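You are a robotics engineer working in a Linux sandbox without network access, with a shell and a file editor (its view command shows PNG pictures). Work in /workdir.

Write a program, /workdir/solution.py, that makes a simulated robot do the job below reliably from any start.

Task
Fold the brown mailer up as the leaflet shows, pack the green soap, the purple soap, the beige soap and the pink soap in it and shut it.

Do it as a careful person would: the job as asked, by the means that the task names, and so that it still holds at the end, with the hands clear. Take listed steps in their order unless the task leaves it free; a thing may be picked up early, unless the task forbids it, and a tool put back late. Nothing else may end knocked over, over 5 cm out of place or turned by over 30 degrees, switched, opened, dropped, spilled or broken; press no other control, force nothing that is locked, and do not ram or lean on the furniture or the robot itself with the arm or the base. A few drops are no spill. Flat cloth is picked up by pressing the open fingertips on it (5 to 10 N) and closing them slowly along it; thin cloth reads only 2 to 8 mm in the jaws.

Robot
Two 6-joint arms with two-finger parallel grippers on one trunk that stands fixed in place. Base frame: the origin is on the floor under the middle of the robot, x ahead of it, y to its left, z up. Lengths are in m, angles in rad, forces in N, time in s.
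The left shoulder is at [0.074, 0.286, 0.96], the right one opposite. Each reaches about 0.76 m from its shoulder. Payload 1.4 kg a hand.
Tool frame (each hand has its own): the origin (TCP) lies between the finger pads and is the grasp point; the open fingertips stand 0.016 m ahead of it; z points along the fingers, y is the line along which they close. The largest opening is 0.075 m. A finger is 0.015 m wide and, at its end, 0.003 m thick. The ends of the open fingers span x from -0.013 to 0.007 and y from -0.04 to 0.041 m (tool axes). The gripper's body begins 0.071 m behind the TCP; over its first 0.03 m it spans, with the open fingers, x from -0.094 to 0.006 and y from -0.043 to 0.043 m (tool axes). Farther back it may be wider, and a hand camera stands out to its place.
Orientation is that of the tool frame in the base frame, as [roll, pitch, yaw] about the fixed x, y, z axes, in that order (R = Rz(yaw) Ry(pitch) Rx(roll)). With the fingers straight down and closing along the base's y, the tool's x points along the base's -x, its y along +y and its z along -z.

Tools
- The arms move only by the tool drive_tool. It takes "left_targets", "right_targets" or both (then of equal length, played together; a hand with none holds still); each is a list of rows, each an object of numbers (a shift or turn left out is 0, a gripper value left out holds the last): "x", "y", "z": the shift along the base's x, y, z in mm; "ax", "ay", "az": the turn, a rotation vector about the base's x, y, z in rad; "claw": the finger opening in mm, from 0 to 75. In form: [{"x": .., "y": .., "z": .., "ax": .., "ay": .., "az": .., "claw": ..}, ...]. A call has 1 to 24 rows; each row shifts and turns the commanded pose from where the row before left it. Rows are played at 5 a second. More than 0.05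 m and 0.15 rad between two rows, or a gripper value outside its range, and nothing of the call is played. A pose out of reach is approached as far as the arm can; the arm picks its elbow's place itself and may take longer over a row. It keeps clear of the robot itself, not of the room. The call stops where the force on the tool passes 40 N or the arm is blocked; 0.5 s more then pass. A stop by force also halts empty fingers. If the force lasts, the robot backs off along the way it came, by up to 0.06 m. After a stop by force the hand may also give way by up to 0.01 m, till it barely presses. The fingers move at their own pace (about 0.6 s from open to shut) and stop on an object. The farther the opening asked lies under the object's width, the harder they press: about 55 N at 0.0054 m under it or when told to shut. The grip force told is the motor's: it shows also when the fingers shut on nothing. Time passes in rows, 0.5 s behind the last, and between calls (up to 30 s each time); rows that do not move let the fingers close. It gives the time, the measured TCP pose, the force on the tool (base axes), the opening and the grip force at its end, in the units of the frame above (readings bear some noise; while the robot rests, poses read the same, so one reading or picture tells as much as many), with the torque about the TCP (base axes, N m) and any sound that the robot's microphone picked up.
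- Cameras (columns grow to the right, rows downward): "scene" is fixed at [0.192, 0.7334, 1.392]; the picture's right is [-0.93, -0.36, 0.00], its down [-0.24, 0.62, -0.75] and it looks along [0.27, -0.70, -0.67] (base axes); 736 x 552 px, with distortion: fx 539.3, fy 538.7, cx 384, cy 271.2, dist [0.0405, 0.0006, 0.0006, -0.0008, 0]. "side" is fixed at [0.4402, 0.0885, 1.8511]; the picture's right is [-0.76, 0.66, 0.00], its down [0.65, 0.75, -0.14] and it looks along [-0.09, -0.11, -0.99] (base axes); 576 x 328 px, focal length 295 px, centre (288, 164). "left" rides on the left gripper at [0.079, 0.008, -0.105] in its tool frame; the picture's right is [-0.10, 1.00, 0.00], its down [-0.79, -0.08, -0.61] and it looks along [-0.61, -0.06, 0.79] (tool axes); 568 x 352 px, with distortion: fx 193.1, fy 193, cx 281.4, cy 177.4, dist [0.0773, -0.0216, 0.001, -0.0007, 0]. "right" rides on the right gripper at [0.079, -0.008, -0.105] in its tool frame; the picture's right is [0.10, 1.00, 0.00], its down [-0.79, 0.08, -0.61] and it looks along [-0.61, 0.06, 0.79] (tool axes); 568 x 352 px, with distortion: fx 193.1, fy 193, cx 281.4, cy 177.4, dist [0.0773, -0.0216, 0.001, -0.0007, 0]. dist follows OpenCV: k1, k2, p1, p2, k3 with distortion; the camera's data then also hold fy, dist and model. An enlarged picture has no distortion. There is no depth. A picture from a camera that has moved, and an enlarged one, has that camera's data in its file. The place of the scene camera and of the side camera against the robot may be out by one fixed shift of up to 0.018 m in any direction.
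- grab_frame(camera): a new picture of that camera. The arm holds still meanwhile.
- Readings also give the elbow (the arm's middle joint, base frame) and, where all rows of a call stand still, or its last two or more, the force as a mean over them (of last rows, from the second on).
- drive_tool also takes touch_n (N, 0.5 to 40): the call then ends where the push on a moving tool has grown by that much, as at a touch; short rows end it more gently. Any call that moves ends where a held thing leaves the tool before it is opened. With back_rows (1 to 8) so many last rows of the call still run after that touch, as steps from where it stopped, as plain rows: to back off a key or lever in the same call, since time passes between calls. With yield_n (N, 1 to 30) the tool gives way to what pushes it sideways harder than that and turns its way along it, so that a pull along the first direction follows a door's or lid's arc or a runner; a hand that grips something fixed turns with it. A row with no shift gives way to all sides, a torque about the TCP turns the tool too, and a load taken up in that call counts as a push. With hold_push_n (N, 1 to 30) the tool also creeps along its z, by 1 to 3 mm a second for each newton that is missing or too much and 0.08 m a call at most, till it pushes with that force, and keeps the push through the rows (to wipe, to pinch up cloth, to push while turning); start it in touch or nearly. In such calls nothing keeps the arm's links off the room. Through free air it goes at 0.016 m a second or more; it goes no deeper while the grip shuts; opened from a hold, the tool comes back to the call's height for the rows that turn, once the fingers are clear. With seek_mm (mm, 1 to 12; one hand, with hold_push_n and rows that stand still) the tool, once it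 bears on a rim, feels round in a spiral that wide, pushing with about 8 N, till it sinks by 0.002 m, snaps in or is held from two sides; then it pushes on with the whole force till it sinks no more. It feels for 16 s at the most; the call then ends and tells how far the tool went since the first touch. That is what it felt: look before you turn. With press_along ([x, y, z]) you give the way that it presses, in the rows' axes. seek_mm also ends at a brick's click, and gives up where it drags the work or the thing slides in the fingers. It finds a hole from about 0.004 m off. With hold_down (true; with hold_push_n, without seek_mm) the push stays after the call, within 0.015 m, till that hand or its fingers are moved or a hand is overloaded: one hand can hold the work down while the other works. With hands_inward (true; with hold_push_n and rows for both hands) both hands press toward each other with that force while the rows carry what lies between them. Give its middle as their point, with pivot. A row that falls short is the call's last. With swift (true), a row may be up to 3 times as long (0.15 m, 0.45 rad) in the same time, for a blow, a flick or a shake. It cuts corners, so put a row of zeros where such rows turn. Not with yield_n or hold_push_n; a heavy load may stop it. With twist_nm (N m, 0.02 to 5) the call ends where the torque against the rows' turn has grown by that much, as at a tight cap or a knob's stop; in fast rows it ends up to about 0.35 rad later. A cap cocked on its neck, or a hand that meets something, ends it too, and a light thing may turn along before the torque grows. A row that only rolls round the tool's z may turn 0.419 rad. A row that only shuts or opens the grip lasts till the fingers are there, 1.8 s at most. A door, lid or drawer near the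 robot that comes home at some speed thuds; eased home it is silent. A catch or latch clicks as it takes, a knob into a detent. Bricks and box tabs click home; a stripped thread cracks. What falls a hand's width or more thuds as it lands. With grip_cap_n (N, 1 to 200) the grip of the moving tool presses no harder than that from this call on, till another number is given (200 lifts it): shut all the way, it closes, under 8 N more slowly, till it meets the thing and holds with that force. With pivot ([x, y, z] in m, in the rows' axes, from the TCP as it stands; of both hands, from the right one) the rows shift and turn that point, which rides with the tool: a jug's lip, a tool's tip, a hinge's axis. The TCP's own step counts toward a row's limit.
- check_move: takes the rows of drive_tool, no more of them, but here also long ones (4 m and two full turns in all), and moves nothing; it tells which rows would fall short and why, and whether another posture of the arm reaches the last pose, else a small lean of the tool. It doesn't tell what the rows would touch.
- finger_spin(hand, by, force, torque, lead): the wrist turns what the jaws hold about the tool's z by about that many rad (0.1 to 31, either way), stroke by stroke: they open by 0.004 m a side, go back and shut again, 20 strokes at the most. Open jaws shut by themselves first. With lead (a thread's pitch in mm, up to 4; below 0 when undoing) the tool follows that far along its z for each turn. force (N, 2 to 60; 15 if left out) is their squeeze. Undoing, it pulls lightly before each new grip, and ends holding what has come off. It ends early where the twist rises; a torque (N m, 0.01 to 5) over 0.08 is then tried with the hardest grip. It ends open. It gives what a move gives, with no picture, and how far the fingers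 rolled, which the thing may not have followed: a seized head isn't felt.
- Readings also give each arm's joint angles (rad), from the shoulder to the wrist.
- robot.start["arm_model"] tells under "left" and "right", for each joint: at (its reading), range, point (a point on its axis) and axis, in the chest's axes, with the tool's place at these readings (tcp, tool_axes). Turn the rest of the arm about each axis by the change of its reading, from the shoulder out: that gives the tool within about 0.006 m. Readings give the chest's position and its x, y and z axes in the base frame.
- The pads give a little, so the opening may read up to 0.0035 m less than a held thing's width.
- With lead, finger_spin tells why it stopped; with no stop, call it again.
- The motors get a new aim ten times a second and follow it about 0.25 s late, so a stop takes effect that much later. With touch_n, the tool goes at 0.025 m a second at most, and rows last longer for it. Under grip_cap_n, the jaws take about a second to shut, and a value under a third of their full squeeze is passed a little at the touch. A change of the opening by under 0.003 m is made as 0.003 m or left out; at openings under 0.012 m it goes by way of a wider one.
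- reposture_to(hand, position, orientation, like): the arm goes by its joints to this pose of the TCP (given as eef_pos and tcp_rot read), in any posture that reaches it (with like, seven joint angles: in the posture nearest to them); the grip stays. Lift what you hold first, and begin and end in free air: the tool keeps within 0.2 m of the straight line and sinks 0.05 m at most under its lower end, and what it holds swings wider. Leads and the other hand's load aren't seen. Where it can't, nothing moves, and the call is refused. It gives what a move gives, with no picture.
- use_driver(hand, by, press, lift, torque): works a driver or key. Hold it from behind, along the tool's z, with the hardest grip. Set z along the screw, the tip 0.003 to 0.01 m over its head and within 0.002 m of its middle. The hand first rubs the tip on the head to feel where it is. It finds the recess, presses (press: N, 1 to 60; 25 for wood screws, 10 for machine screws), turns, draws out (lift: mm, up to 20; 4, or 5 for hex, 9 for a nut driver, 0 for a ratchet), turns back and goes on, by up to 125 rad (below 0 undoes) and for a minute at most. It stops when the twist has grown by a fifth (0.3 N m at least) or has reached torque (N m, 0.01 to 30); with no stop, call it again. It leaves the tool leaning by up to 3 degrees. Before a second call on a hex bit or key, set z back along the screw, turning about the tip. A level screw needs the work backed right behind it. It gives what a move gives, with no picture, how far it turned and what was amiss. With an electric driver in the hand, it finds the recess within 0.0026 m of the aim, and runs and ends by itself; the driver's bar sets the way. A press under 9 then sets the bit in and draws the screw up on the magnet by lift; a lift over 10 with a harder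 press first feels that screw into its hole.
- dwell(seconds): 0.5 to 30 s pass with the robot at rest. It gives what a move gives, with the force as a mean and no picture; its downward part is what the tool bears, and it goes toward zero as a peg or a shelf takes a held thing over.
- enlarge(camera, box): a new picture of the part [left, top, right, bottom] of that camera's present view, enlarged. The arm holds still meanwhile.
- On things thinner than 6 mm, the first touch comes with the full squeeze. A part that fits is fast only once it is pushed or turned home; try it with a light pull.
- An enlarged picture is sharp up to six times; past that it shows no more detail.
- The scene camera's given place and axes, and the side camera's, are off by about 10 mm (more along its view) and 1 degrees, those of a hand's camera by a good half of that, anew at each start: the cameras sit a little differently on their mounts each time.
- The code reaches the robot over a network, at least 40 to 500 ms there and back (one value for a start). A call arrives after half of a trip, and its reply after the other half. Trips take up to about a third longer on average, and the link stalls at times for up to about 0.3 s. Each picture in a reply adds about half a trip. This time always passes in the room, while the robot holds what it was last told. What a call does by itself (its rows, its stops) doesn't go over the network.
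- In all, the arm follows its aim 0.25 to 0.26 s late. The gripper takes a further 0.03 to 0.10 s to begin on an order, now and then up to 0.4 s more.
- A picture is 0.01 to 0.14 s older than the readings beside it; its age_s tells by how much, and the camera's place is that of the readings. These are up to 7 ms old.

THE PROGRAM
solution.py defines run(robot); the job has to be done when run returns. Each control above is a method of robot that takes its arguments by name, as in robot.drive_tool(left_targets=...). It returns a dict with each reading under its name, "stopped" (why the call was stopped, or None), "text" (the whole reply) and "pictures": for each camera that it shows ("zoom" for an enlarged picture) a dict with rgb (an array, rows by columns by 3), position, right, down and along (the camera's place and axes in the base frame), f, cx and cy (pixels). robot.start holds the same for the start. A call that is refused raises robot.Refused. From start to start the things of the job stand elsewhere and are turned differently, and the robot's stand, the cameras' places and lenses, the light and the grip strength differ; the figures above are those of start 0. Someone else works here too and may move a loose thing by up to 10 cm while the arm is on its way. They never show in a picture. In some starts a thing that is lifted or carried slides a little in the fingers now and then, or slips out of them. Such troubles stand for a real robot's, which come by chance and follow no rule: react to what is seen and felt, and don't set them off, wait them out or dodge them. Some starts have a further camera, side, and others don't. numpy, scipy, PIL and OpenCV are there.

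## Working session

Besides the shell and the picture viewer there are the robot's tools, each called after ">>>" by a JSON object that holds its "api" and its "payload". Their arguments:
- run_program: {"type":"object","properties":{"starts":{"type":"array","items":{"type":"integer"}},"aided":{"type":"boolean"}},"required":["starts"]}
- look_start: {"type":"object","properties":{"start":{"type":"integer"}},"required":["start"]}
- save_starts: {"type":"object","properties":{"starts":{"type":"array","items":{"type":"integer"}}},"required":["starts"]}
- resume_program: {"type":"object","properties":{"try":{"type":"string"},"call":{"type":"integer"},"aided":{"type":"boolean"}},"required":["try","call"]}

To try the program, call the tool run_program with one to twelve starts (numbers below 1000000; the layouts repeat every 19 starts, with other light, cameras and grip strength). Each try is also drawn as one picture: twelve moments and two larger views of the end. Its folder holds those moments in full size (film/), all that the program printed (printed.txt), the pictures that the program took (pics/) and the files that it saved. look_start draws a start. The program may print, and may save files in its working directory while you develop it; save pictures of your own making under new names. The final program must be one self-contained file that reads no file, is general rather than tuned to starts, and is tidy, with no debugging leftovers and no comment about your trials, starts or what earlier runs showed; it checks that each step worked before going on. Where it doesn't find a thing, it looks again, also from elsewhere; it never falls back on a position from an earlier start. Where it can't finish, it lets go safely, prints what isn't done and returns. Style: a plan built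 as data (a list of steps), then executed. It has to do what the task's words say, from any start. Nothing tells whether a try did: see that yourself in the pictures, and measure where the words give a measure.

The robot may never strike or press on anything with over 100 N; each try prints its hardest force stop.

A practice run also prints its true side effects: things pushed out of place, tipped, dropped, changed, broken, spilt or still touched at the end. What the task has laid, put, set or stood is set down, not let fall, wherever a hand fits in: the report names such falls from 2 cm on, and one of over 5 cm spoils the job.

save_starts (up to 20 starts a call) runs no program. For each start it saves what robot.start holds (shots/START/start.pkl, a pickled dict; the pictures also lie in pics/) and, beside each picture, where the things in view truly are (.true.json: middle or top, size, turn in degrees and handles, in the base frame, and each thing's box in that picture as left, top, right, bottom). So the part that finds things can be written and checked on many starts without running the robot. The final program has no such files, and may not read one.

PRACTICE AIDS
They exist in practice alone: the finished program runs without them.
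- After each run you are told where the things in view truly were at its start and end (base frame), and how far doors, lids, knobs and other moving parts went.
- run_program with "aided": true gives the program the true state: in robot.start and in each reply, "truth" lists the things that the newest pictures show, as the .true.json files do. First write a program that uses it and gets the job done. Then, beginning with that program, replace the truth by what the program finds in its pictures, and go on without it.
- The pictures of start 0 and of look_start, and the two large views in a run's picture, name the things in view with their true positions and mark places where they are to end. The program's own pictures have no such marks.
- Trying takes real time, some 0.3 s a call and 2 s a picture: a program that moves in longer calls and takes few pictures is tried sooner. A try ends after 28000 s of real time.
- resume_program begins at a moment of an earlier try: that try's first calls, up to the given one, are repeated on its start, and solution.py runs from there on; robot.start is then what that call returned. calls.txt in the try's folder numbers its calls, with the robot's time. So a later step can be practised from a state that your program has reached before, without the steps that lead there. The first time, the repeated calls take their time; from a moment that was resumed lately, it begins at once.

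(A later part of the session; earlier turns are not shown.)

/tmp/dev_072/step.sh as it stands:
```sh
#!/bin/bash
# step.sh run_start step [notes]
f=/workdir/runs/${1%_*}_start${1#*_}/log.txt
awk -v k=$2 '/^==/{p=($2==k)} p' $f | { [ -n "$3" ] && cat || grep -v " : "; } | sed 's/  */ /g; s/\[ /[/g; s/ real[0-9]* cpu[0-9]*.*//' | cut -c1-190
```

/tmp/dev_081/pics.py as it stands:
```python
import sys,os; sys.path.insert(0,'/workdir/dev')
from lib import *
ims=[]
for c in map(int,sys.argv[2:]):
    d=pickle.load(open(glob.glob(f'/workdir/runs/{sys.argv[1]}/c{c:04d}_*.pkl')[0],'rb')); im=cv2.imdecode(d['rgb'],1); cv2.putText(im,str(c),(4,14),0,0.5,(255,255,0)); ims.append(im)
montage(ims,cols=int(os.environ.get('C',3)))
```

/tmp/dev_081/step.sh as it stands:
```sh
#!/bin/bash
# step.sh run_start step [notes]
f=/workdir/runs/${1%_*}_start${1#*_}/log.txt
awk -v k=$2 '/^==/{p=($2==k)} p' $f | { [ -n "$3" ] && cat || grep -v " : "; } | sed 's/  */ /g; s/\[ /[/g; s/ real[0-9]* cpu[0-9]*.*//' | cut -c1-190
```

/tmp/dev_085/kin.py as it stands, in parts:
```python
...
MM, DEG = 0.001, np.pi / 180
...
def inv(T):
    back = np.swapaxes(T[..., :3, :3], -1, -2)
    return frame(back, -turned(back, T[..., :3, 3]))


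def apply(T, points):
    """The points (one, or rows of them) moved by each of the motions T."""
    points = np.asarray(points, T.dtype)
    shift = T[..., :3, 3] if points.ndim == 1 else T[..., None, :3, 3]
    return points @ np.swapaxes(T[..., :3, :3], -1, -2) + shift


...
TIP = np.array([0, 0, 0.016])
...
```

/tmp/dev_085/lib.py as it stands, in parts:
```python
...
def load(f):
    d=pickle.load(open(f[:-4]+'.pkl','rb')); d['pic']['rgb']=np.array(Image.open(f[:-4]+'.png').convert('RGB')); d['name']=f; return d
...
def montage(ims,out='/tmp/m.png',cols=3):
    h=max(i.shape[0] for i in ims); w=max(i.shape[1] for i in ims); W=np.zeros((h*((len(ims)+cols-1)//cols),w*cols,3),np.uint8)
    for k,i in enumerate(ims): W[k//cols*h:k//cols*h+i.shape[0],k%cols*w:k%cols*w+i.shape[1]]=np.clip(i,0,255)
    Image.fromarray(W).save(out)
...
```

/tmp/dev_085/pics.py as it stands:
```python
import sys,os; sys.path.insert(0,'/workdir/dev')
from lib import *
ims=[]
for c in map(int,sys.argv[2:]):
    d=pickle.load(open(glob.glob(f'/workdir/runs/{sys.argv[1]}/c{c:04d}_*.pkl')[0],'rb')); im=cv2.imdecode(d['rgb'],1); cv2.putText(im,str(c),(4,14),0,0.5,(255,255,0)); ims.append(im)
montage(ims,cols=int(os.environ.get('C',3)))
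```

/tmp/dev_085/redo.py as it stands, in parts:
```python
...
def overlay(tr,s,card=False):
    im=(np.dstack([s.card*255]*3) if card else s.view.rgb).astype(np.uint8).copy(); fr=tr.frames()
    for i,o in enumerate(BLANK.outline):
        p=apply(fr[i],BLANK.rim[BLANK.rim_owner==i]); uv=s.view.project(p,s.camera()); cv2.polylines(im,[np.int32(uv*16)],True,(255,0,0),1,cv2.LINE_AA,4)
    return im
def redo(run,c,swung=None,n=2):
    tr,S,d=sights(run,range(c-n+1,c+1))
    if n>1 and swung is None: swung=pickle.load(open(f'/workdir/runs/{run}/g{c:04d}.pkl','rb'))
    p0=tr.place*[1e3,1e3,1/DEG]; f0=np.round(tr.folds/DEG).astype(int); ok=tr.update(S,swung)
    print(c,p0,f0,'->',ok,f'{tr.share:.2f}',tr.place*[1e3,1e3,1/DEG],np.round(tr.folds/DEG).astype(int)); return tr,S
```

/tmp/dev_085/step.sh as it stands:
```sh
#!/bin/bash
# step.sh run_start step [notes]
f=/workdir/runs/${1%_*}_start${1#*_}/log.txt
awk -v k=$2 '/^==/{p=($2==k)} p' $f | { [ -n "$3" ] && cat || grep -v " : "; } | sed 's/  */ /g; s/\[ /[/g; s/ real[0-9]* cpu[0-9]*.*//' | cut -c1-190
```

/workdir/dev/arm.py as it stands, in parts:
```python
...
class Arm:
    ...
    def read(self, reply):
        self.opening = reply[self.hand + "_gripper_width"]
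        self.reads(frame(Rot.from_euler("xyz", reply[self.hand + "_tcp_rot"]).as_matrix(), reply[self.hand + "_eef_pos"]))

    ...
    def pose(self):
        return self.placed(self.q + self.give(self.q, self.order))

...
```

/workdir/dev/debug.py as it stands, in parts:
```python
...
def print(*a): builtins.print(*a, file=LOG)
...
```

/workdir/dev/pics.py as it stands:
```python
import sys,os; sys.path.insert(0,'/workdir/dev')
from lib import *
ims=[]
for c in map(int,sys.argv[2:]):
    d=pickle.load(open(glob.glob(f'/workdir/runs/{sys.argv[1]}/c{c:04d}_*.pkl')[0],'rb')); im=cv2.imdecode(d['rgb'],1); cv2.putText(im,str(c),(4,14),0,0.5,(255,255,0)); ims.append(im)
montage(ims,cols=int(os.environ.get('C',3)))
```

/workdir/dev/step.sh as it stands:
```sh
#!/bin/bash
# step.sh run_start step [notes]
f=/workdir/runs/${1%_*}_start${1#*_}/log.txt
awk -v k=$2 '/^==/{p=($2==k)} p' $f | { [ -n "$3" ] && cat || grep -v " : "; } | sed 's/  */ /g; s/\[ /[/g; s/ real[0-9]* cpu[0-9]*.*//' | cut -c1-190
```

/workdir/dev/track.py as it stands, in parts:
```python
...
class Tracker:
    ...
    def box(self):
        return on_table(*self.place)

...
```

```bash
cd /workdir; cat > /tmp/o.py <<'E'
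exec(open('/workdir/dev/redo.py').read())
ims=[]
for run,c in (('089_start60',445),('089_start60',540),('089_start60',554),('089_start51',383),('089_start56',246)):
    tr,S=redo(run,c,n=1)
    im=overlay(tr,S[0]); im=cv2.resize(im[100:352,120:450],None,fx=1.6,fy=1.6); cv2.putText(im,f'{run[-2:]} {c}',(4,14),0,0.5,(255,255,0)); ims.append(im[...,::-1].copy())
    a=S[0].arm; T=inv(tr.box())@a.pose(); print('   tip',apply(T,TIP)/MM,'w',a.opening/MM)
montage(ims,cols=3)
E
python3 /tmp/o.py 2>&1 | cut -c1-250
```

```text
445 [480.5 196.9 -23.5] [ 0 82 37 -1 -1 87 84  1  0  0  0 87 88  1  0  0  0] -> True 0.88 [479.1 197.  -23.5] [ 0 82 37 -1 -1 87 84  1  0  0  0 87 88  1  0  0  0]
   tip [-81.8 -67.3  59.3] w 16.2
540 [493.1 133.  -19.6] [ 0 82 37 -1  0 87 86  1  0  0  0 87 86  1 -1  0  0] -> True 0.91 [492.3 132.9 -19.5] [ 0 82 38 -1  0 87 86  1 -1  0  0 87 86  1  0  0  0]
   tip [-79.5 -62.2  55.9] w 16.099999999999998
554 [540.  132.2  -8.9] [ 0 82 38 -1  0 87 82  1 -1  0  0 87 88  1 -1  0  0] -> True 0.86 [541.5 133.   -8.9] [ 0 82 38 -1  0 87 82  1 -1  0  0 87 88  1 -1  0  0]
   tip [-78.2 -62.7  62.1] w 16.0
383 [444.7 230.  -70.9] [ 0 85 39  0 -1 88 90  0  0  0  0 88  0  0  0  0  1] -> True 0.91 [446.6 230.3 -71. ] [ 0 85 38  0  0 88 90  0  0  0  0 88  0  0  0  0  1]
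   tip [ 59.5 -59.5  60.2] w 15.699999999999998
246 [373.3 187.7 -89.7] [  0  89   0   0  -1  89 -12   0   0   0   0  86   0   0   0   0   0] -> True 0.94 [372.6 188.5 -89.8] [  0  89   0   0  -1  89 -12   0   0   0   0  86   0   0   0   0   0]
   tip [ 73.4 -57.6  69.9] w 15.6
```

View /tmp/m.png

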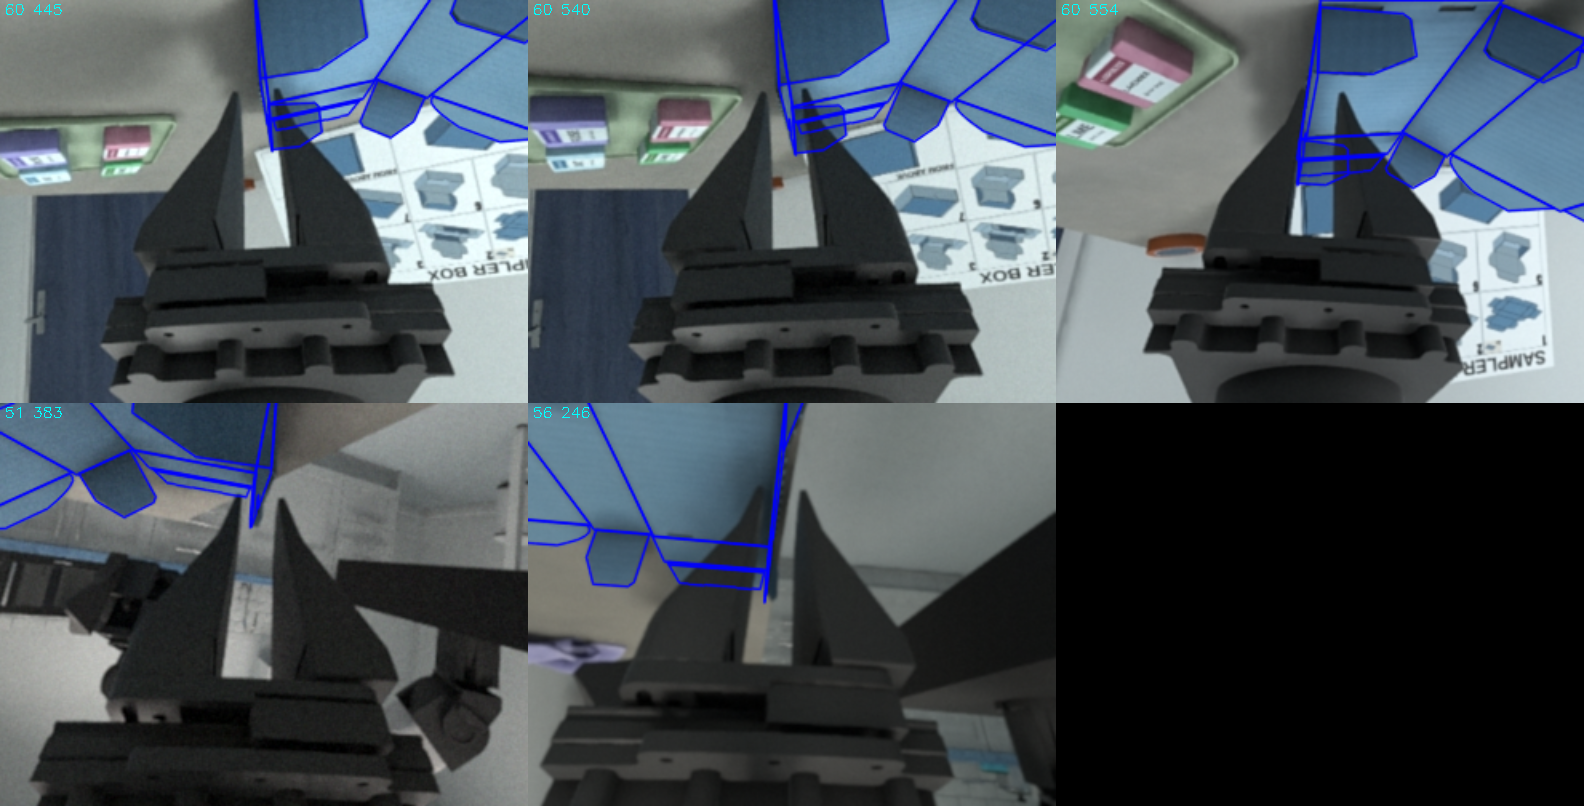

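```bash
cd /workdir; cat dev/place.py
```

```text
# ---------------------------------------------------------------- where the work is done

OVERVIEWS = [((0.31, 0.2, 1.0), 5), ((0.36, 0.14, 1.03), 20), ((0.3, 0.33, 1.01), 8), ((0.4, 0.25, 1.0), 12)]
STRIDE = np.array([0.02, 0.02, 10 * DEG])
STRIDES = np.argwhere(np.ones((21, 35, 25))) - (10, 17, 12)
CAUTIONS = (1, 0.5)
SLIDING_ROOM, FETCHING, TABLE_FRICTION = 18 * MM, 2.5, 0.35


class Worker(Folder):
    """Finds the things, and takes the mailer to where the hands can do each job."""

    def overview(self, place, tilt):
        for arm in self.arms.values():
            goal = frame(rot(-EY * tilt * DEG) @ axes(-EZ, -EX), np.multiply(place, [1, SIDE_OF[arm.hand], 1]))
            self.travel(arm, goal, WATCH_OPENING)
        return [self.sight(arm) for arm in self.arms.values()]

    def calibrate(self):
        """Find where each hand's camera sits, from how it sees the fingers."""
        self.restart()
        for arm in self.arms.values():
            for x, y, z in ((0.4, 0.24, 0.93), (0.34, 0.3, 0.9), (0.35, 0.15, 0.92)):
                self.move(arm, frame(axes(-EZ, -EX), (x, y * SIDE_OF[arm.hand], z)), pace=0.03)
                shots = []
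                for opening in (0.075, 0.05, 0.025):
                    self.set_claw(arm, opening)
                    shots.append((self.shoot(arm), arm.opening))
                arm.mount, share = find_mount(MOUNTS[arm.hand], shots)
                if share > 0.6:
                    break
            else:
                raise Trouble(f"the {arm.hand} camera doesn't show its fingers")

    def explore(self):
        """Find the blank, the table's edge in front of it, the leaflet and the tray."""
        self.calibrate()
        for place, tilt in OVERVIEWS:
            near = self.overview(place, tilt)
            for (_, *self.tracker.place[:]), k in sorted(((find_blank(sight), k) for k, sight in enumerate(near)), reverse=True):
                if self.tracker.update([near[k]]):
                    self.tracker.update([self.sight(self.watch_mailer(near[1 - k].arm, VIEWPOINTS[0]))])
                    far = self.overview((0.47, 0.2, 0.98), 28)
                    tray, self.edge = find_tray(near + far), self.mailer_cloud()[:, 0].min()
                    if tray.any():
                        self.tray, self.fixed = tray, np.vstack([find_leaflet(far, self.edge), rim_of(tray) + 8 * MM * EZ])
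                        return
                    break
        raise Trouble("the blank or the tray is nowhere to be seen")

    def room_at(self, places):
        """How far the mailer would be from other things, the trunk and the table's edge at these places."""
        motions = frame(rot(places[:, 2:] * EZ), places * [1, 1, 0] + (TABLE + MM) * EZ).astype(np.float32)
        rim = apply(inv(self.tracker.box()), self.mailer_cloud()[:len(BLANK.points):4])
        gaps = cKDTree(self.things).query(MAP[:, :, None] + np.outer(np.arange(9) * 0.02, EZ), distance_upper_bound=0.1)[0]
        covered = self.tray | (cKDTree(self.fixed[self.fixed[:, 2] > TABLE + 0.01, :2]).query(MAP[..., :2])[0] < 6 * MM)
        gaps[..., 0] = np.minimum(gaps[..., 0], MAP_CELL * (ndimage.distance_transform_edt(~covered) - ndimage.distance_transform_edt(covered)))
        room = apply(motions, BLANK.outline[0])[..., 0].min(1) - self.edge + SLIDING_ROOM
        for points in apply(motions, rim).swapaxes(0, 1):
            cells = np.clip(np.round((points - MAP[0, 0]) / (MAP_CELL, MAP_CELL, 0.02)), 0, np.array(gaps.shape) - 1).astype(int)
            room = np.minimum.reduce([room, gaps[tuple(cells.T)], trunk_gap(points)])
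        return room

    def handles(self):
        """The grips by which the mailer can be carried."""
        if self.angle("front wall") > 60:
            return FRONT_GRIPS
        return [grip for side in SIDES for grip in EAR_GRIPS[side] if self.angle(f"{side} back ear") > 60]

    def sites(self, station):
        """Ways along which the mailer can be slid, to ever less handy places; the empty way leaves it where it is."""
        cells = STRIDES if self.handles() else STRIDES[STRIDES[:, 2] == 0]
        room, strides = self.room_at(self.tracker.place + cells * STRIDE), norm(cells)
        cells = cells[room >= np.minimum(room[strides == 0] + MM * (strides - 2), SLIDING_ROOM)]
        places, here, tree = self.tracker.place + cells * STRIDE, norm(cells).argmin(), cKDTree(cells)
        far, came = dijkstra(tree.sparse_distance_matrix(tree, 1.8, output_type="coo_matrix"), indices=here, return_predecessors=True)
        cost = 0.2 * far + FETCHING * (far > 0) + (0 if station is None else norm((places - station) / STRIDE))
        for _ in range(40):
            way = [cost.argmin()]
            if cost[way[0]] == np.inf:
                return
            cost[(norm(cells - cells[way[0]]) < 1.9) & ((far > 0) | (way[0] == here))] = np.inf
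            while way[0] != here:
                way.insert(0, came[way[0]])
            yield places[way[1:]]

    def site_for(self, jobs, station):
        """The way to the handiest place at which one of the jobs can be done, and how it is done there."""
        here = self.tracker.place.copy()
        for self.caution, places in itertools.product(CAUTIONS, self.sites(station)):
            self.tracker.place[:] = [here, *places][-1]
            way = next(filter(None, map(self.plan, filter(None, (make() for make in jobs)))), None)
            self.tracker.place[:] = here
            if way:
                return places, way
        raise OutOfReach("the hands can't get at it")

    def carrying(self, hold, places):
        """A hold on the mailer that goes on to take it through these places."""
        motions = [on_table(*place) @ inv(self.tracker.box()) for place in places]

        def course(turns):
            poses, merit = hold.course(turns)
            return [*poses, *(motion @ poses[-1] for motion in motions)], merit
        return hold._replace(course=course, scenes=hold.scenes + [NOTHING] * len(places), openings=hold.openings + hold.openings[-1:] * len(places))

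    def carry(self, places):
        """Slide the mailer along the places, as far as one hand can take it."""
        def perform(work):
            hold.perform(work)
            arm, motions = work.arm, np.array([on_table(*place) for place in places[:count]]) @ inv(self.tracker.box())
            poses = np.array([arm.aim, *(motions @ arm.aim)])
            drags = TABLE_FRICTION * work.stroke.press * unit(np.diff(apply(poses, TIP), axis=0))
            self.move(arm, poses, arm.force + np.vstack([drags[:1], drags]), settle=3, within=4 * MM)
            self.probe(arm, f'carried miss{arm.miss() / MM}')
            self.tracker.place[:] = places[count - 1] + arm.miss() * [1, 1, 0]
            self.expect(self.tracker.folds, [], 6 * MM)
        for hold in filter(None, (self.handles() and self.grip(self.handles(), 3), self.press(BASE_PRESSES[:3], 9))):
            for count in range(len(places), 0, -1):
                if way := self.plan(Job([self.carrying(stroke, places[:count]) for stroke in hold.strokes], perform, hold.bends)):
                    return self.do(way)
        raise OutOfReach("no hand can move the mailer")

    def work(self, station, *jobs):
        """Do the first of the jobs that can be done, near the station; the mailer is slid there first."""
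        for carried in range(7):
            places, way = self.site_for(jobs, station if carried < 4 else None)
            if not len(places):
                return self.do(way)
            self.carry(places)
            self.survey()
        raise Trouble("the mailer doesn't come to where it is wanted")

    def fold(self, station, *jobs):
        """Do one of the jobs and see what came of it; a mailer that has tipped onto its lid is righted instead."""
        self.work(station, *((self.righting, lambda: self.back_wall("back wall")) if self.tracker.folds[BASE] else jobs))
        self.survey()
```

```bash
cd /workdir; cat dev/pack.py; sed -n 75,144p dev/body.py
```

```text
# ---------------------------------------------------------------- packing

class Slot(NamedTuple):
    """A soap's place in the mailer, where the fingertips lie on it (mm), and the leans that keep the hand off the lid."""

    place: tuple
    tips: tuple
    leans: tuple


class Load(NamedTuple):
    """A soap in a hand; its poses are turned so that the fingers close along their x."""

    name: str
    turn: float
    held: np.ndarray
    origin: np.ndarray
    goal: np.ndarray    # where it is to lie, if not in the mailer


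SLOTS = dict(zip(SOAP_TINTS, [Slot((x, 26, 11), (0, -11, 0), (39, 42)) for x in (-32, 32)]
                 + [Slot((x, -22, 11), (0, -1, -2), (18, 21, 15)) for x in (-32, 32)]))
SOAP_GRIP, SOAP_ROOM, SOAP_SQUEEZE, SOAP_LET_GO = 20, 14 * MM, 8 * MM, 6 * MM
SOAP_VIEWPOINTS = np.array([(0.3, 0, -0.9), (0.4, 0.6, -0.7), (0.4, -0.6, -0.7), (0.75, 0, -0.65)])


def span(turn):
    return np.abs(rot(EZ * turn) @ SOAP)[0]


class Packer(Worker):
    """The ways in which the hands find the soaps and put them in the mailer."""

    def note_soaps(self, sight, name):
        """Take this soap's place from the picture, and those of the others on the tray that aren't known yet."""
        taken = np.vstack([self.fixed[self.fixed[:, 2] > TABLE + 0.03] * [1, 1, 0] + ON_TRAY * EZ,
                           *(apply(self.tracker.box(), np.array(SLOTS[each].place) * MM) for each in self.packed)])
        self.soaps[name] = pose = find_soap(sight, name, self.soaps[name], taken)
        if pose is not None and np.all(np.abs(apply(inv(self.tracker.box()), pose[:3, 3])[:2]) < (0.055, 0.04)):
            if name in self.lifted:
                self.packed.add(name)
            else:
                self.soaps[name] = None
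        for other in (other for other, known in self.soaps.items() if known is None and other not in {name, *self.packed}):
            pose = find_soap(sight, other, None, taken)
            if pose is not None and norm(MAP[self.tray] - pose[:3, 3]).min() < 0.03:
                self.soaps[other] = pose

    def look_for(self, name, way):
        """Look along the way for the soap: where it was last, then on the tray, in the mailer and between the two."""
        box, tray, last = self.tracker.box(), MAP[self.tray].mean(0), self.soaps[name]
        for target in ([] if last is None else [last[:3, 3]]) + [tray, box[:3, 3], (tray + box[:3, 3]) / 2]:
            inside = norm(target - box[:3, 3]) < 0.07
            sight = self.sight(self.watch(list(self.arms.values()), target, way + inside * (0.3 * box[:3, 1] - EZ), 0.24))
            self.tracker.update([sight])
            self.note_soaps(sight, name)
            if self.soaps[name] is not None:
                return True
        return False

    def seek(self, name):
        if not any(self.look_for(name, way) for way in SOAP_VIEWPOINTS):
            raise Trouble(f"the {name} is nowhere to be seen")

    def putting(self, name, goal, held):
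        """Tool poses that take the soap, so held, from above its goal down onto it."""
        if goal is None:
            x, y, z = SLOTS[name].place
            way = self.tracker.box() @ frame(p=np.array([(x, -25, 80), (x, y - 6, z + 22), (x, y - 5, z + 4), (x, y, z)]) * MM)
        else:
            way = shifted(goal, np.outer([60, 22, 4, 0], EZ) * MM)
        return [pose @ inv(held) for pose in way]

    def moving(self, name, turn, tips, leans, goal=None, origin=None):
        """The stroke that takes the soap, with the fingertips at this place on it, and sets it down."""
        def course(turns):
            local = frame(turns, np.array(tips) * MM - turns @ TIP)
            taken = (self.soaps[name] if origin is None else origin) @ frame(rot(EZ * turn)) @ local
            return [shifted(taken, 0.055 * EZ), taken, *self.putting(name, goal, inv(local))], -turns[..., 2, 2]
        turns = np.array([rot(EX * lean * DEG) @ axes(-EZ, -EY) for lean in leans])
        scenes = [self.mailer_cloud()] * 3 + [NOTHING] * 3
        return Stroke(course, turns, scenes, [span(turn) + SOAP_ROOM] * 2 + [span(turn)] * 4, (name, turn, goal), takes=self.soaps[name][:3, 3])

    def packing(self, name):
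        """Pick the soap up, in a grip that also suits its place in the mailer."""
        return Job([self.moving(name, turn, *SLOTS[name][1:]) for turn in (0, np.pi)], self.take)

    def shifting(self, name):
        """Pick the soap up, to lay it where it is or on a free part of the tray, turned so that it can be packed from there."""
        others = [pose[:3, 3] for each, pose in self.soaps.items() if pose is not None and each != name] + [NOTHING[0]]
        free = without(MAP[ndimage.binary_erosion(self.tray, iterations=8)] * [1, 1, 0] + ON_TRAY * EZ, others, 0.07)
        arm, goals = self.arms["right" if MAP[self.tray][:, 1].mean() < 0.1 else "left"], []
        for place in [*free[np.argsort(norm(free - SHOULDER[arm.hand] - 0.39 * EX))[:1]], self.soaps[name][:3, 3]]:
            outward = np.arctan2(*(place - SHOULDER[arm.hand])[1::-1]) - np.pi / 2
            for aside in range(-60, 61, 15):
                goal = frame(rot(EZ * (outward + aside * DEG)), place)
                if again := self.best(arm, [self.moving(name, 0, *SLOTS[name][1:], goal, goal)]):
                    goals.append((again.score, goal))
        goals = [goal for _, goal in sorted(goals, key=lambda each: -each[0])]
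        return Job([self.moving(name, turn * DEG, (0, 0, -2), range(0, 49, 6), goal @ frame(rot(EZ * (turn + end) * DEG)))
                    for goal in goals[:4] for turn in (0, 90, 180, 270) for end in (0, 180)], self.take)

    def take(self, work):
        arm, (name, turn, goal) = work.arm, work.stroke.about
        self.travel(arm, work.poses()[0], span(turn) + SOAP_ROOM)
        for _ in range(3):
            self.soaps[name], _ = fit_soap(self.sight(arm), name, self.soaps[name], NEARBY)
            if self.soaps[name] is None:
                raise Trouble(f"the {name} isn't where it was")
            off = norm(work.poses()[0][:3, 3] - arm.aim[:3, 3])
            self.move(arm, work.poses()[0], settle=1, within=2 * MM)
            if off < 8 * MM:
                break
        taken, origin, arm.lead = work.poses()[1], self.soaps[name] @ frame(rot(EZ * turn)), np.zeros(3)
        self.move(arm, shifted(taken, 0.022 * EZ), pace=0.01, settle=1, within=2 * MM)
        self.move(arm, taken, pace=0.008, settle=1)
        self.probe(arm, f'at soap miss{arm.miss() / MM}')
        for _ in range(2):
            self.set_claw(arm, span(turn) - SOAP_SQUEEZE, grip_cap_n=SOAP_GRIP)
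        self.soaps[name] = None
        if abs(arm.opening + MM - span(turn)) > 4 * MM:
            self.set_claw(arm, span(turn) + SOAP_ROOM)
            raise Trouble(f"the fingers missed the {name}")
        arm.load = Load(name, turn, inv(taken) @ origin, origin, goal)
        self.lifted.add(name)
        self.leave(arm, shifted(taken, 0.07 * EZ))

    def put(self, arm):
        """Carry the held soap to its goal and set it down; if it comes to lie on something, draw it off that."""
        name, turn, held, _, goal = arm.load
        self.travel(arm, self.putting(name, goal, held)[0], arm.claw)
        if goal is None:
            self.look(arm)
        poses = np.array(self.putting(name, goal, held))
        self.move(arm, poses[0], settle=1, within=2 * MM)
        self.move(arm, poses[1], pace=0.01, settle=2, within=2 * MM)
        if arm.opening < span(turn) - 5 * MM:
            arm.load = None
            self.move(arm, poses[0])
            raise Trouble(f"the {name} has slipped out")
        self.move(arm, poses[2], pace=0.005)
        if arm.miss()[2] > 9 * MM:
            self.move(arm, shifted(poses[1:3], -7 * MM * self.tracker.box()[:3, 1]), pace=0.005)
        self.move(arm, poses[3], -3 * EZ, pace=0.005)
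        self.probe(arm, f'put miss{arm.miss() / MM}')
        if arm.miss()[2] > 13 * MM:
            self.move(arm, poses[1::-1])
            raise Trouble(f"something is in the way of the {name}")
        self.set_claw(arm, span(turn) + SOAP_LET_GO)
        arm.load, self.soaps[name] = None, poses[-1] @ held @ frame(rot(-EZ * turn))
        self.move(arm, poses[1::-1])
        self.tracker.doubt(3 * MM)

    def pack(self, station, name):
        """Take the soap a step on its way into the mailer, and see where it lies then.
        One that was let go in the mailer and is seen nowhere lies hidden by its walls."""
        if not any(arm.load for arm in self.arms.values()):
            if self.soaps[name] is None:
                return self.seek(name)
            try:
                self.work(station, lambda: self.packing(name))
            except OutOfReach:
                self.work(None, lambda: self.shifting(name))
        arm = next(arm for arm in self.arms.values() if arm.load)
        inside = arm.load.goal is None
        self.put(arm)
        if not inside:
            self.seek(name)
        elif not self.look_for(name, SOAP_VIEWPOINTS[0]):
            self.packed.add(name)

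    def recover(self):
        if self.tray is not None:
            self.survey()

    def retire(self):
        """Set down what is still held, and take the hands away."""
        for arm in self.arms.values():
            with contextlib.suppress(Trouble, self.robot.Refused):
                self.let_go()
                if arm.load:
                    arm.load = arm.load._replace(goal=arm.load.origin)
                    self.put(arm)
                self.park(arm)
    grid, wanted, margin = (hand.share, hand.hull_wanted, 8 * MM) if working else (hand.gap, 1, 1)
    hull = apply(poses, hand.hull)
    height = np.where(hand.behind_tips | (not working), hull[..., 2] - floor, 1)
    least = (np.minimum(height, trunk_gap(hull)) / wanted).min(1)
    balls = link_balls(arm.hand, arm.solve(poses))
    links = np.hstack([cKDTree(cloud).query(balls, distance_upper_bound=0.1)[0] - LINK_RADII, trunk_gap(balls[:, -3:]) - 0.038])
    least = np.minimum(least, links.min(1) / margin)
    for i in range(0, len(poses), 64):
        some = poses[i:i + 64]
        middle = some[:, :3, 3].mean(0)
        near = cloud[norm(cloud - middle) < 0.27 + norm(some[:, :3, 3] - middle).max()]
        cells = hand.cells(apply(inv(some).astype(np.float32), near))
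        least[i:i + 64] = np.minimum(least[i:i + 64], grid[cells[..., 0], cells[..., 1], cells[..., 2]].min(1, initial=5))
    return least


def arm_cloud(arm, poses, openings):
    """Points on the arm's skin at these poses."""
    balls = link_balls(arm.hand, arm.solve(poses))[..., None, :] + LINK_RADII[:, None, None] * unit(BALL)
    hands = [apply(pose, shape(opening).skin) for pose, opening in zip(poses, np.broadcast_to(openings, len(poses)))]
    return thinned(np.vstack([*hands, balls.reshape(-1, 3)]), 10 * MM)


def route(arm, goal, opening, things, other):
    """Poses that take the hand to the goal through free air, found on ever denser, lazily checked road maps."""
    def between(a, b):
        return np.linspace(a, b, 2 + int(norm((a - b) * reach) / 0.012))

    def free(qs):
        """Whether each posture is clear; near the way's ends, not much less clear than those will do."""
        allowed = (0.8 * at_ends - MM + 0.08 * norm((qs[:, None] - ends) * reach)).min(1)
        return gaps(qs) >= np.minimum(allowed, margin)

    def gaps(qs):
        at = arm.placed(qs)
        return np.minimum(clearance(arm, at, opening, things, False), 0.7 * clearance(arm, at, opening, other, False, 0))

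    def scattered(count):
        shares = np.clip(random.uniform(-1, 2, (count, 1)) + random.normal(0, 0.2, (count, 6)), 0, 1)
        far = random.uniform(0.1, 1.5, (count, 1))
        poses = arm.placed(ends[0] + shares * (ends[1] - ends[0]) + random.normal(0, 0.12, (count, 6)) * far * (0, 0, 0, 1, 1, 1))
        return shifted(poses, far * (random.normal(0, 0.06, (count, 3)) + 0.07 * EZ - 0.03 * poses[:, :3, 2]))

    reach, random = np.array([0.45, 0.45, 0.4, 0.26, 0.19, 0.11]), np.random.default_rng(0)
    nodes = ends = np.array([arm.solve(arm.aim), arm.solve(goal)])
    at_ends = gaps(ends)
    exits = np.vstack([shifted(backed(arm.placed(ends), back), up * EZ) for back in (0, 0.04, 0.09) for up in (0, 0.05, 0.12) if back or up])
    for count, longest, margin in ((0, 9, 0.022), (200, 9, 0.022), (500, 0.35, 0.02), (900, 0.24, 0.016), (0, 9, 0.012), (1500, 0.18, 0.012)):
        qs = arm.solve(scattered(count) if count else exits)
        qs = qs[leeway(qs) > 0.05]
        nodes = np.vstack([nodes if count else ends, qs[free(qs)]])
        tree = cKDTree(nodes * reach)
        cost = tree.sparse_distance_matrix(tree, longest, output_type="coo_matrix").tocsr()
        cost.data += 0.03
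        clear = {}
        for _ in range(max(60, count // 3)):
            far, came = dijkstra(cost, indices=1, return_predecessors=True)
            if far[0] > 50:
                break
            way = [0]
            while way[-1] != 1:
                way.append(came[way[-1]])
            for a, b in zip(way, way[1:]):
                if (a, b) not in clear:
                    clear[a, b] = clear[b, a] = free(between(nodes[a], nodes[b])).all()
                if not clear[a, b]:
                    cost[a, b] = cost[b, a] = 100
            if all(clear[leg] for leg in zip(way, way[1:])):
                return list(arm.placed(np.vstack([between(nodes[a], nodes[b])[1:] for a, b in zip(way, way[1:])])))
    raise Trouble(f"no free way for the {arm.hand} hand")
```

```bash
cd /workdir; for k in 14 15 16 17; do dev/step.sh 089_52 $k; done | cut -c1-170 | head -70; dev/step.sh 089_52 19 | cut -c1-170
```

```text
== 14 s21 c730 t1430
 c732 look r 0.71 d0.5
== 14 s22 c732 t1434
 c732 carry at[436 129 -75] l s3.0 z[1 0 -10] x[-10 0 -1] 
 c735 look l 0.93 d2.0
 c741 . carried miss[0.1 0.6 -0.1] tip[87.4 -64.9 28.7] w2.1 g51 F[0 -1 -3] M(417,92,1,-46,1)
 c749 survey 0.95 d2.3
 c749 take at[415 90 -46] r s1.9 z[2 6 -8] x[-3 -7 -6] 
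 c757 . at soap miss[6. 3.4 3. ] tip[124. -183.4 16.8] w66.1 g0 F[0 -4 9]
 c762 look r 0.95 d1.2
 c768 . put miss[0.4 0.3 2.8] tip[-31.9 15.5 13.8] w51.1 g19 F[-1 2 -7]
 c774 look l 0.92 d3.5 M(413,93,0,-47,0)
== 15 s23 c774 t1516
 c774 take at[412 91 -47] l s3.2 z[1 0 -10] x[-9 3 -1] 
 c782 . at soap miss[-0.3 -0.1 -0.1] tip[61.4 -157.1 8.4] w53.9 g0 F[-1 1 -4]
 c791 . put miss[-0.6 0.3 -4. ] tip[58.5 -156.6 7. ] w39.5 g20 F[1 1 -6]
 c797 look r 0.91 d1.0
== 15 s24 c797 t1559
 c797 take at[412 92 -47] l s2.8 z[1 -6 -8] x[-2 8 -6] 
 c807 . at soap miss[-0.8 0.3 -0.8] tip[56. -146.9 12.9] w65.5 g0 F[-1 -1 -3]
 c813 look l 0.95 d1.8
 c820 . put miss[-2.6 -3.8 -1.1] tip[33. 10.5 9.9] w51.4 g19 F[1 2 -9]
 c825 look r 0.92 d3.1 M(414,89,0,-45,0)
== 16 s25 c825 t1620
 c825 take at[411 89 -45] r s3.1 z[-2 1 -10] x[9 -3 -2] 
 c832 . at soap miss[2.5 1.6 1.1] tip[104.8 -244. 15.8] w54.2 g0 F[1 -1 8]
 c842 . put miss[-1.7 -1. 11.4] tip[146.7 -199.6 22.4] w39.5 g20 F[1 2 -18]
 !! c843 stopped: stopped in row 1 (right hand): the force on the tool passed its limit at 40 N (the readings are from after the
 [('l', array([344.4, 472.7, 940.7]), [0.3, 0.3, -0.1]), ('r', array([372.5, -156.3, 752.2]), [-1.4, 1.3, 5.5])]
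packing the beige soap: stopped in row 1 (right hand): the force on the tool passed its limit at 40 N (the readings are from after the stop); the commanded pose is now th
 c849 survey 0.98 d5.5
== 16 s26 c849 t1660
 c857 . put miss[-0.4 -5. 18.7] tip[149.4 -198.9 29.7] w46.5 g1 F[-1 5 -18]
packing the beige soap: something is in the way of the beige soap
 c860 survey 0.92 d1.6
== 16 s27 c860 t1676
 c867 . put miss[-3.3 -3.3 18.2] tip[145.9 -200.8 29.2] w46.5 g1 F[-1 5 -18]
packing the beige soap: something is in the way of the beige soap
 c870 survey 0.91 d0.4
== 16 s28 c870 t1689
 c877 . put miss[-1.1 2.9 -1.9] tip[142.6 -195.2 9.1] w46.2 g0 F[1 1 -5]
 c881 look r 0.89 d1.9
== 16 s29 c881 t1707
 c881 take at[411 88 -45] r s2.6 z[-3 2 -9] x[7 -6 -4] 
 c887 . at soap miss[-1.9 -0.6 -0.8] tip[203. -240. 7.7] w66.5 g0 F[-1 0 1]
 c892 look r 0.95 d3.5
 c896 . put miss[-4.2 -5. 1.9] tip[-31.4 -29.5 10.9] w51.4 g20 F[-1 0 -5]
 c900 look r 0.94 d2.7
== 17 s30 c900 t1740
 c900 take at[413 86 -46] l s1.4 z[-1 -3 -9] x[2 9 -4] 
 c910 . at soap miss[-0.1 -1.4 -0.4] tip[30.9 -222.7 10.9] w66.5 g0 F[1 0 -6]
 c916 look l 0.96 d0.7
 c922 . put miss[-4.8 2.8 -2.1] tip[26.6 -24.4 6.9] w51.4 g20 F[0 1 -6]
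 c927 look r 0.91 d2.7
== 19 s32 c966 t1869
 c966 bend at[414 87 -45] r s2.0 z[7 7 -3] x[1 -5 -9] | hold l s2.9 z[3 -1 -10] x[-10 0 -3]
 c969 look l 0.96 d1.0
folding the left wing: no free way for the right hand
 c981 survey 0.94 d1.5 tf=-5(-2)
== 19 s33 c981 t1899
 c981 bend at[413 86 -45] r s1.9 z[7 7 -3] x[-2 -2 -10] | hold l s2.0 z[2 -1 -10] x[-10 0 -2]
 c984 look l 0.97 d1.4
 c993 look r 0.83 d1.4
 c999 . set miss[1. 0.8 4.1] tip[-113.6 76.6 128.1] w0.0 g25 F[0 1 -3]
 c1009 . bent holder[0.1 -0.1 0. ] tip[-57.9 40.2 126.5] w0.0 g25 F[2 4 -1] lwg=86(143)
 c1024 survey 0.95 d1.4 lwg=85(85)
```

```bash
cd /workdir; cat dev/table.py; python3 - <<'E'
import pickle,glob
d=pickle.load(open('shots/14/start.pkl','rb'))
import json
for f in glob.glob('shots/14/pics/*scene*.true.json'):
    for t in json.load(open(f)) if isinstance(json.load(open(f)),list) else json.load(open(f)).get('things',[]):
        if 'mailer ' not in t['name']: print(t['name'],t.get('centre'),t.get('size'))
E
python3 dev/pics.py 089_start52 825 829 848 849 860 881
```

```text
# ---------------------------------------------------------------- finding the things on the table

MAP_CELL = 5 * MM
MAP = np.stack(np.meshgrid(np.arange(0.05, 0.95, MAP_CELL), np.arange(-0.6, 0.75, MAP_CELL), [TABLE], indexing="ij"), -1)[:, :, 0]
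LEAFLET_REACH, LEAFLET_LEAN = 0.21, 0.45
SOAP = np.array([52, 40, 20]) * MM
SOAP_BAND, ON_TRAY = 28 * MM, TABLE + 14 * MM
WHITE, TRAY_TINT = np.array([-0.37, 0]), np.array([-0.07, 0.12])
SOAP_TINTS = {"green soap": (0.18, 0.38), "purple soap": (-0.25, -0.29), "beige soap": (0.25, 0), "pink soap": (0.37, -0.27)}
PALEST, PALENESS = "beige soap", (0.45, 0.2)
ANYWHERE, NEARBY = np.array([[16, 16, 0, 0, 0, 900], [8, 8, 3, 0, 0, 100]]) * 1e-3


def box_skin(size, pitch):
    """Points on a box's faces, and the faces' normals there."""
    ticks = [(np.arange(count) + 0.5) / count - 0.5 for count in np.round(size / pitch).astype(int)]
    faces = [(np.stack(np.meshgrid(*ticks[:i], [side / 2], *ticks[i + 1:]), -1).reshape(-1, 3) * size, side * np.eye(3)[i])
             for i in range(3) for side in (1, -1)]
    return np.vstack([points for points, _ in faces]), np.vstack([normal + 0 * points for points, normal in faces])


SOAP_SKIN, SOAP_NORMALS = box_skin(SOAP, 4 * MM)


def from_above(sight, image):
    """A picture as it would lie on the table, and which cells of that map are in view."""
    uv = sight.view.project(MAP.reshape(-1, 3), sight.camera()).reshape(*MAP.shape[:2], 2)
    return sample(image, uv), sample(sight.hidden, uv) < 0.1


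def largest(mask):
    """The cells of the convex hull round the mask's largest patch."""
    count, patches, stats, _ = cv2.connectedComponentsWithStats(cv2.morphologyEx(mask.astype(np.uint8), cv2.MORPH_OPEN, np.ones((2, 2))))
    hull = np.zeros(mask.shape, np.uint8)
    if count > 1:
        cells = np.argwhere(patches == 1 + stats[1:, cv2.CC_STAT_AREA].argmax())
        cv2.fillConvexPoly(hull, cv2.convexHull(np.int32(cells[:, ::-1])), 1)
    return hull > 0


def rim_of(area):
    return thinned(MAP[area & ~ndimage.binary_erosion(area)], 8 * MM)


def best_cover(gain, weights, yaws):
    """The most gain on the map that a shape, told by the weights of points, can cover, and its x, y and yaw there."""
    around = np.stack(np.meshgrid(*[np.arange(-64, 65) * MAP_CELL] * 2, [0], indexing="ij"), -1)[:, :, 0]
    found = []
    for yaw in yaws:
        covered = cv2.filter2D(np.float32(gain), -1, np.float32(weights(around @ rot(EZ * yaw))), borderType=cv2.BORDER_CONSTANT)
        found.append((covered.max(), *MAP.reshape(-1, 3)[covered.argmax(), :2], yaw))
    return max(found)


def find_blank(sight):
    """Where the blank's shape is best filled with card and best framed by something else."""
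    def framed(points):
        inside = BLANK.panel_at(points) >= 0
        return 2 * inside - 1.0 * ndimage.binary_dilation(inside, iterations=10)
    card, seen = from_above(sight, sight.card)
    return best_cover((2 * card - 1) * seen, framed, np.arange(-270, 90, 4) * DEG)


def find_leaflet(sights, edge):
    """Points on the leaning leaflet, from the straight line at which the table turns white."""
    gain = 0
    for light, seen in (from_above(sight, np.log(sight.view.rgb + 8)) for sight in sights):
        rise = (np.roll(light, -1, 0) - np.roll(light, 1, 0)).min(-1)
        gain += np.clip(rise, 0, 0.2) * ndimage.binary_erosion(seen) * (np.abs(MAP[..., 0] - edge - 0.42) < 0.13)
    _, *foot = best_cover(gain, lambda points: (np.abs(points[..., :2]) < (5 * MM, LEAFLET_REACH)).all(-1), np.arange(-36, 37, 2) * DEG)
    along = np.arange(-LEAFLET_REACH - 0.05, LEAFLET_REACH + 0.05, 0.01)
    return apply(on_table(*foot), [(LEAFLET_LEAN * up, y, up) for up in np.arange(0, 0.3, 0.012) for y in along])


def find_tray(sights):
    views = [from_above(sight, coloured(sight, TRAY_TINT)) for sight in sights]
    return largest(np.any([(green > 0.6) & seen for green, seen in views], 0))


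def coloured(sight, tint, least=0.37):
    """How far each pixel has at least this share of the tint, which is reckoned from white."""
    way = unit(tint)
    along, aside = np.moveaxis((sight.tints - sight.card_tint - WHITE) @ [[way[0], -way[1]], [way[1], way[0]]], -1, 0)
    return np.float32(np.clip(0.5 + np.minimum((along / norm(tint) - least) / 0.2, (0.05 + 0.35 * along - np.abs(aside)) / 0.04), 0, 1))


def soap_clues(sight, name):
    """Pairs of pictures: what each pixel speaks for a coloured end of this soap, and for its white band.
    The palest soap loses its colour in a bright light; on the tray it is known by having none of the others' colours."""
    if name == PALEST:
        tray = coloured(sight, TRAY_TINT)
        others = np.max([tray, *(coloured(sight, tint) for each, tint in SOAP_TINTS.items() if each != name)], 0)
        yield (np.where(largest(tray > 0.6), 0.7 - 2 * others, -0.2),) * 2
    for least in PALENESS:
        own = 2 * coloured(sight, SOAP_TINTS[name], least) - 1
        yield own, -0.7 * own


def fit_soap(sight, name, pose, spread):
    """The pose near this one in which the soap's ends and band suit the picture, and how well they do."""
    part = np.digitize(SOAP_SKIN[:, 0], [-SOAP_BAND / 2, SOAP_BAND / 2]) - 1
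    for k, clues in enumerate(soap_clues(sight, name)):
        gains = np.float32(np.dstack(clues) * (1 - sight.hidden[..., None]))
        random, best = np.random.default_rng(0), np.zeros(6)
        for scale in (1, 0.6, 0.4, 0.25, 0.15, 0.1, 0.05):
            tried = best + random.normal(size=(int(100 + 400 * scale), 6)) * spread * scale
            tried[0] = best
            T = np.float32(inv(sight.camera()) @ pose @ frame(rot(tried[:, 3:]), tried[:, :3]))
            points = apply(T, SOAP_SKIN)
            area = np.maximum(-(apply(frame(T[:, :3, :3]), SOAP_NORMALS) * points).sum(-1), 0) / np.maximum(points[..., 2], 0.02) ** 3
            suits = area * np.where(part, *np.moveaxis(sample(gains, sight.view.pixels(points)), -1, 0))
            i = np.argmax(suits.sum(1) / area.sum(1).mean() - 0.01 * ((tried / np.maximum(spread, 1e-9)) ** 2).sum(1))
            best = tried[i]
        one, band, other = np.bincount(part + 1, suits[i]) / np.maximum(np.bincount(part + 1, area[i]), 1e-9)
        if min(one, other) > 0.3 and band > -0.1:
            return nudge(pose, best), one + band + other - 0.25 * k
    return None, 0


def find_soap(sight, name, known, taken):
    """The soap's pose by this picture, or None: where it was known to be, else at a patch of its colour where no other soap is."""
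    if known is not None and (pose := fit_soap(sight, name, known, NEARBY)[0]) is not None:
        return pose
    patches = coloured(sight, SOAP_TINTS[name], 0.3) * (1 - sight.hidden) > 0.7
    _, _, stats, middles = cv2.connectedComponentsWithStats(np.uint8(patches))
    places = sight.view.on_level(middles, ON_TRAY, sight.camera())
    areas = stats[:, cv2.CC_STAT_AREA] * (norm(places - sight.camera()[:3, 3]) / sight.view.focal[0]) ** 2
    seeds = np.nonzero((areas > 1e-4) & (areas < 6e-3) & (norm(places - sight.camera()[:3, 3]) < 0.5))[0]
    found = [fit_soap(sight, name, frame(p=places[i]), ANYWHERE) for i in seeds[np.argsort(np.abs(np.log(areas[seeds] / 1e-3)))][:6]]
    found = [(pose, fit) for pose, fit in found if pose is not None and norm(taken - pose[:3, 3]).min() > 0.03]
    return max(found, key=lambda each: each[1], default=(None, 0))[0]
brown mailer [0.382, 0.208, 0.741] [0.174, 0.112, 0.002]
green soap [0.376, -0.126, 0.754] [0.052, 0.04, 0.02]
purple soap [0.341, -0.056, 0.754] [0.052, 0.04, 0.02]
beige soap [0.311, -0.158, 0.754] [0.052, 0.04, 0.02]
pink soap [0.276, -0.088, 0.754] [0.052, 0.04, 0.02]
green soap tray [0.326, -0.107, 0.745] [0.17, 0.16, 0.01]Traceback (most recent call last):
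  File "/workdir/dev/pics.py", line 5, in <module>
    d=pickle.load(open(glob.glob(f'/workdir/runs/{sys.argv[1]}/c{c:04d}_*.pkl')[0],'rb')); im=cv2.imdecode(d['rgb'],1); cv2.putText(im,str(c),(4,14),0,0.5,(255,255,0)); ims.append(im)
                       ~~~~~~~~~~~~~~~~~~~~~~~~~~~~~~~~~~~~~~~~~~~~~~~~~~~~~~~~^^^
IndexError: list index out of range
```

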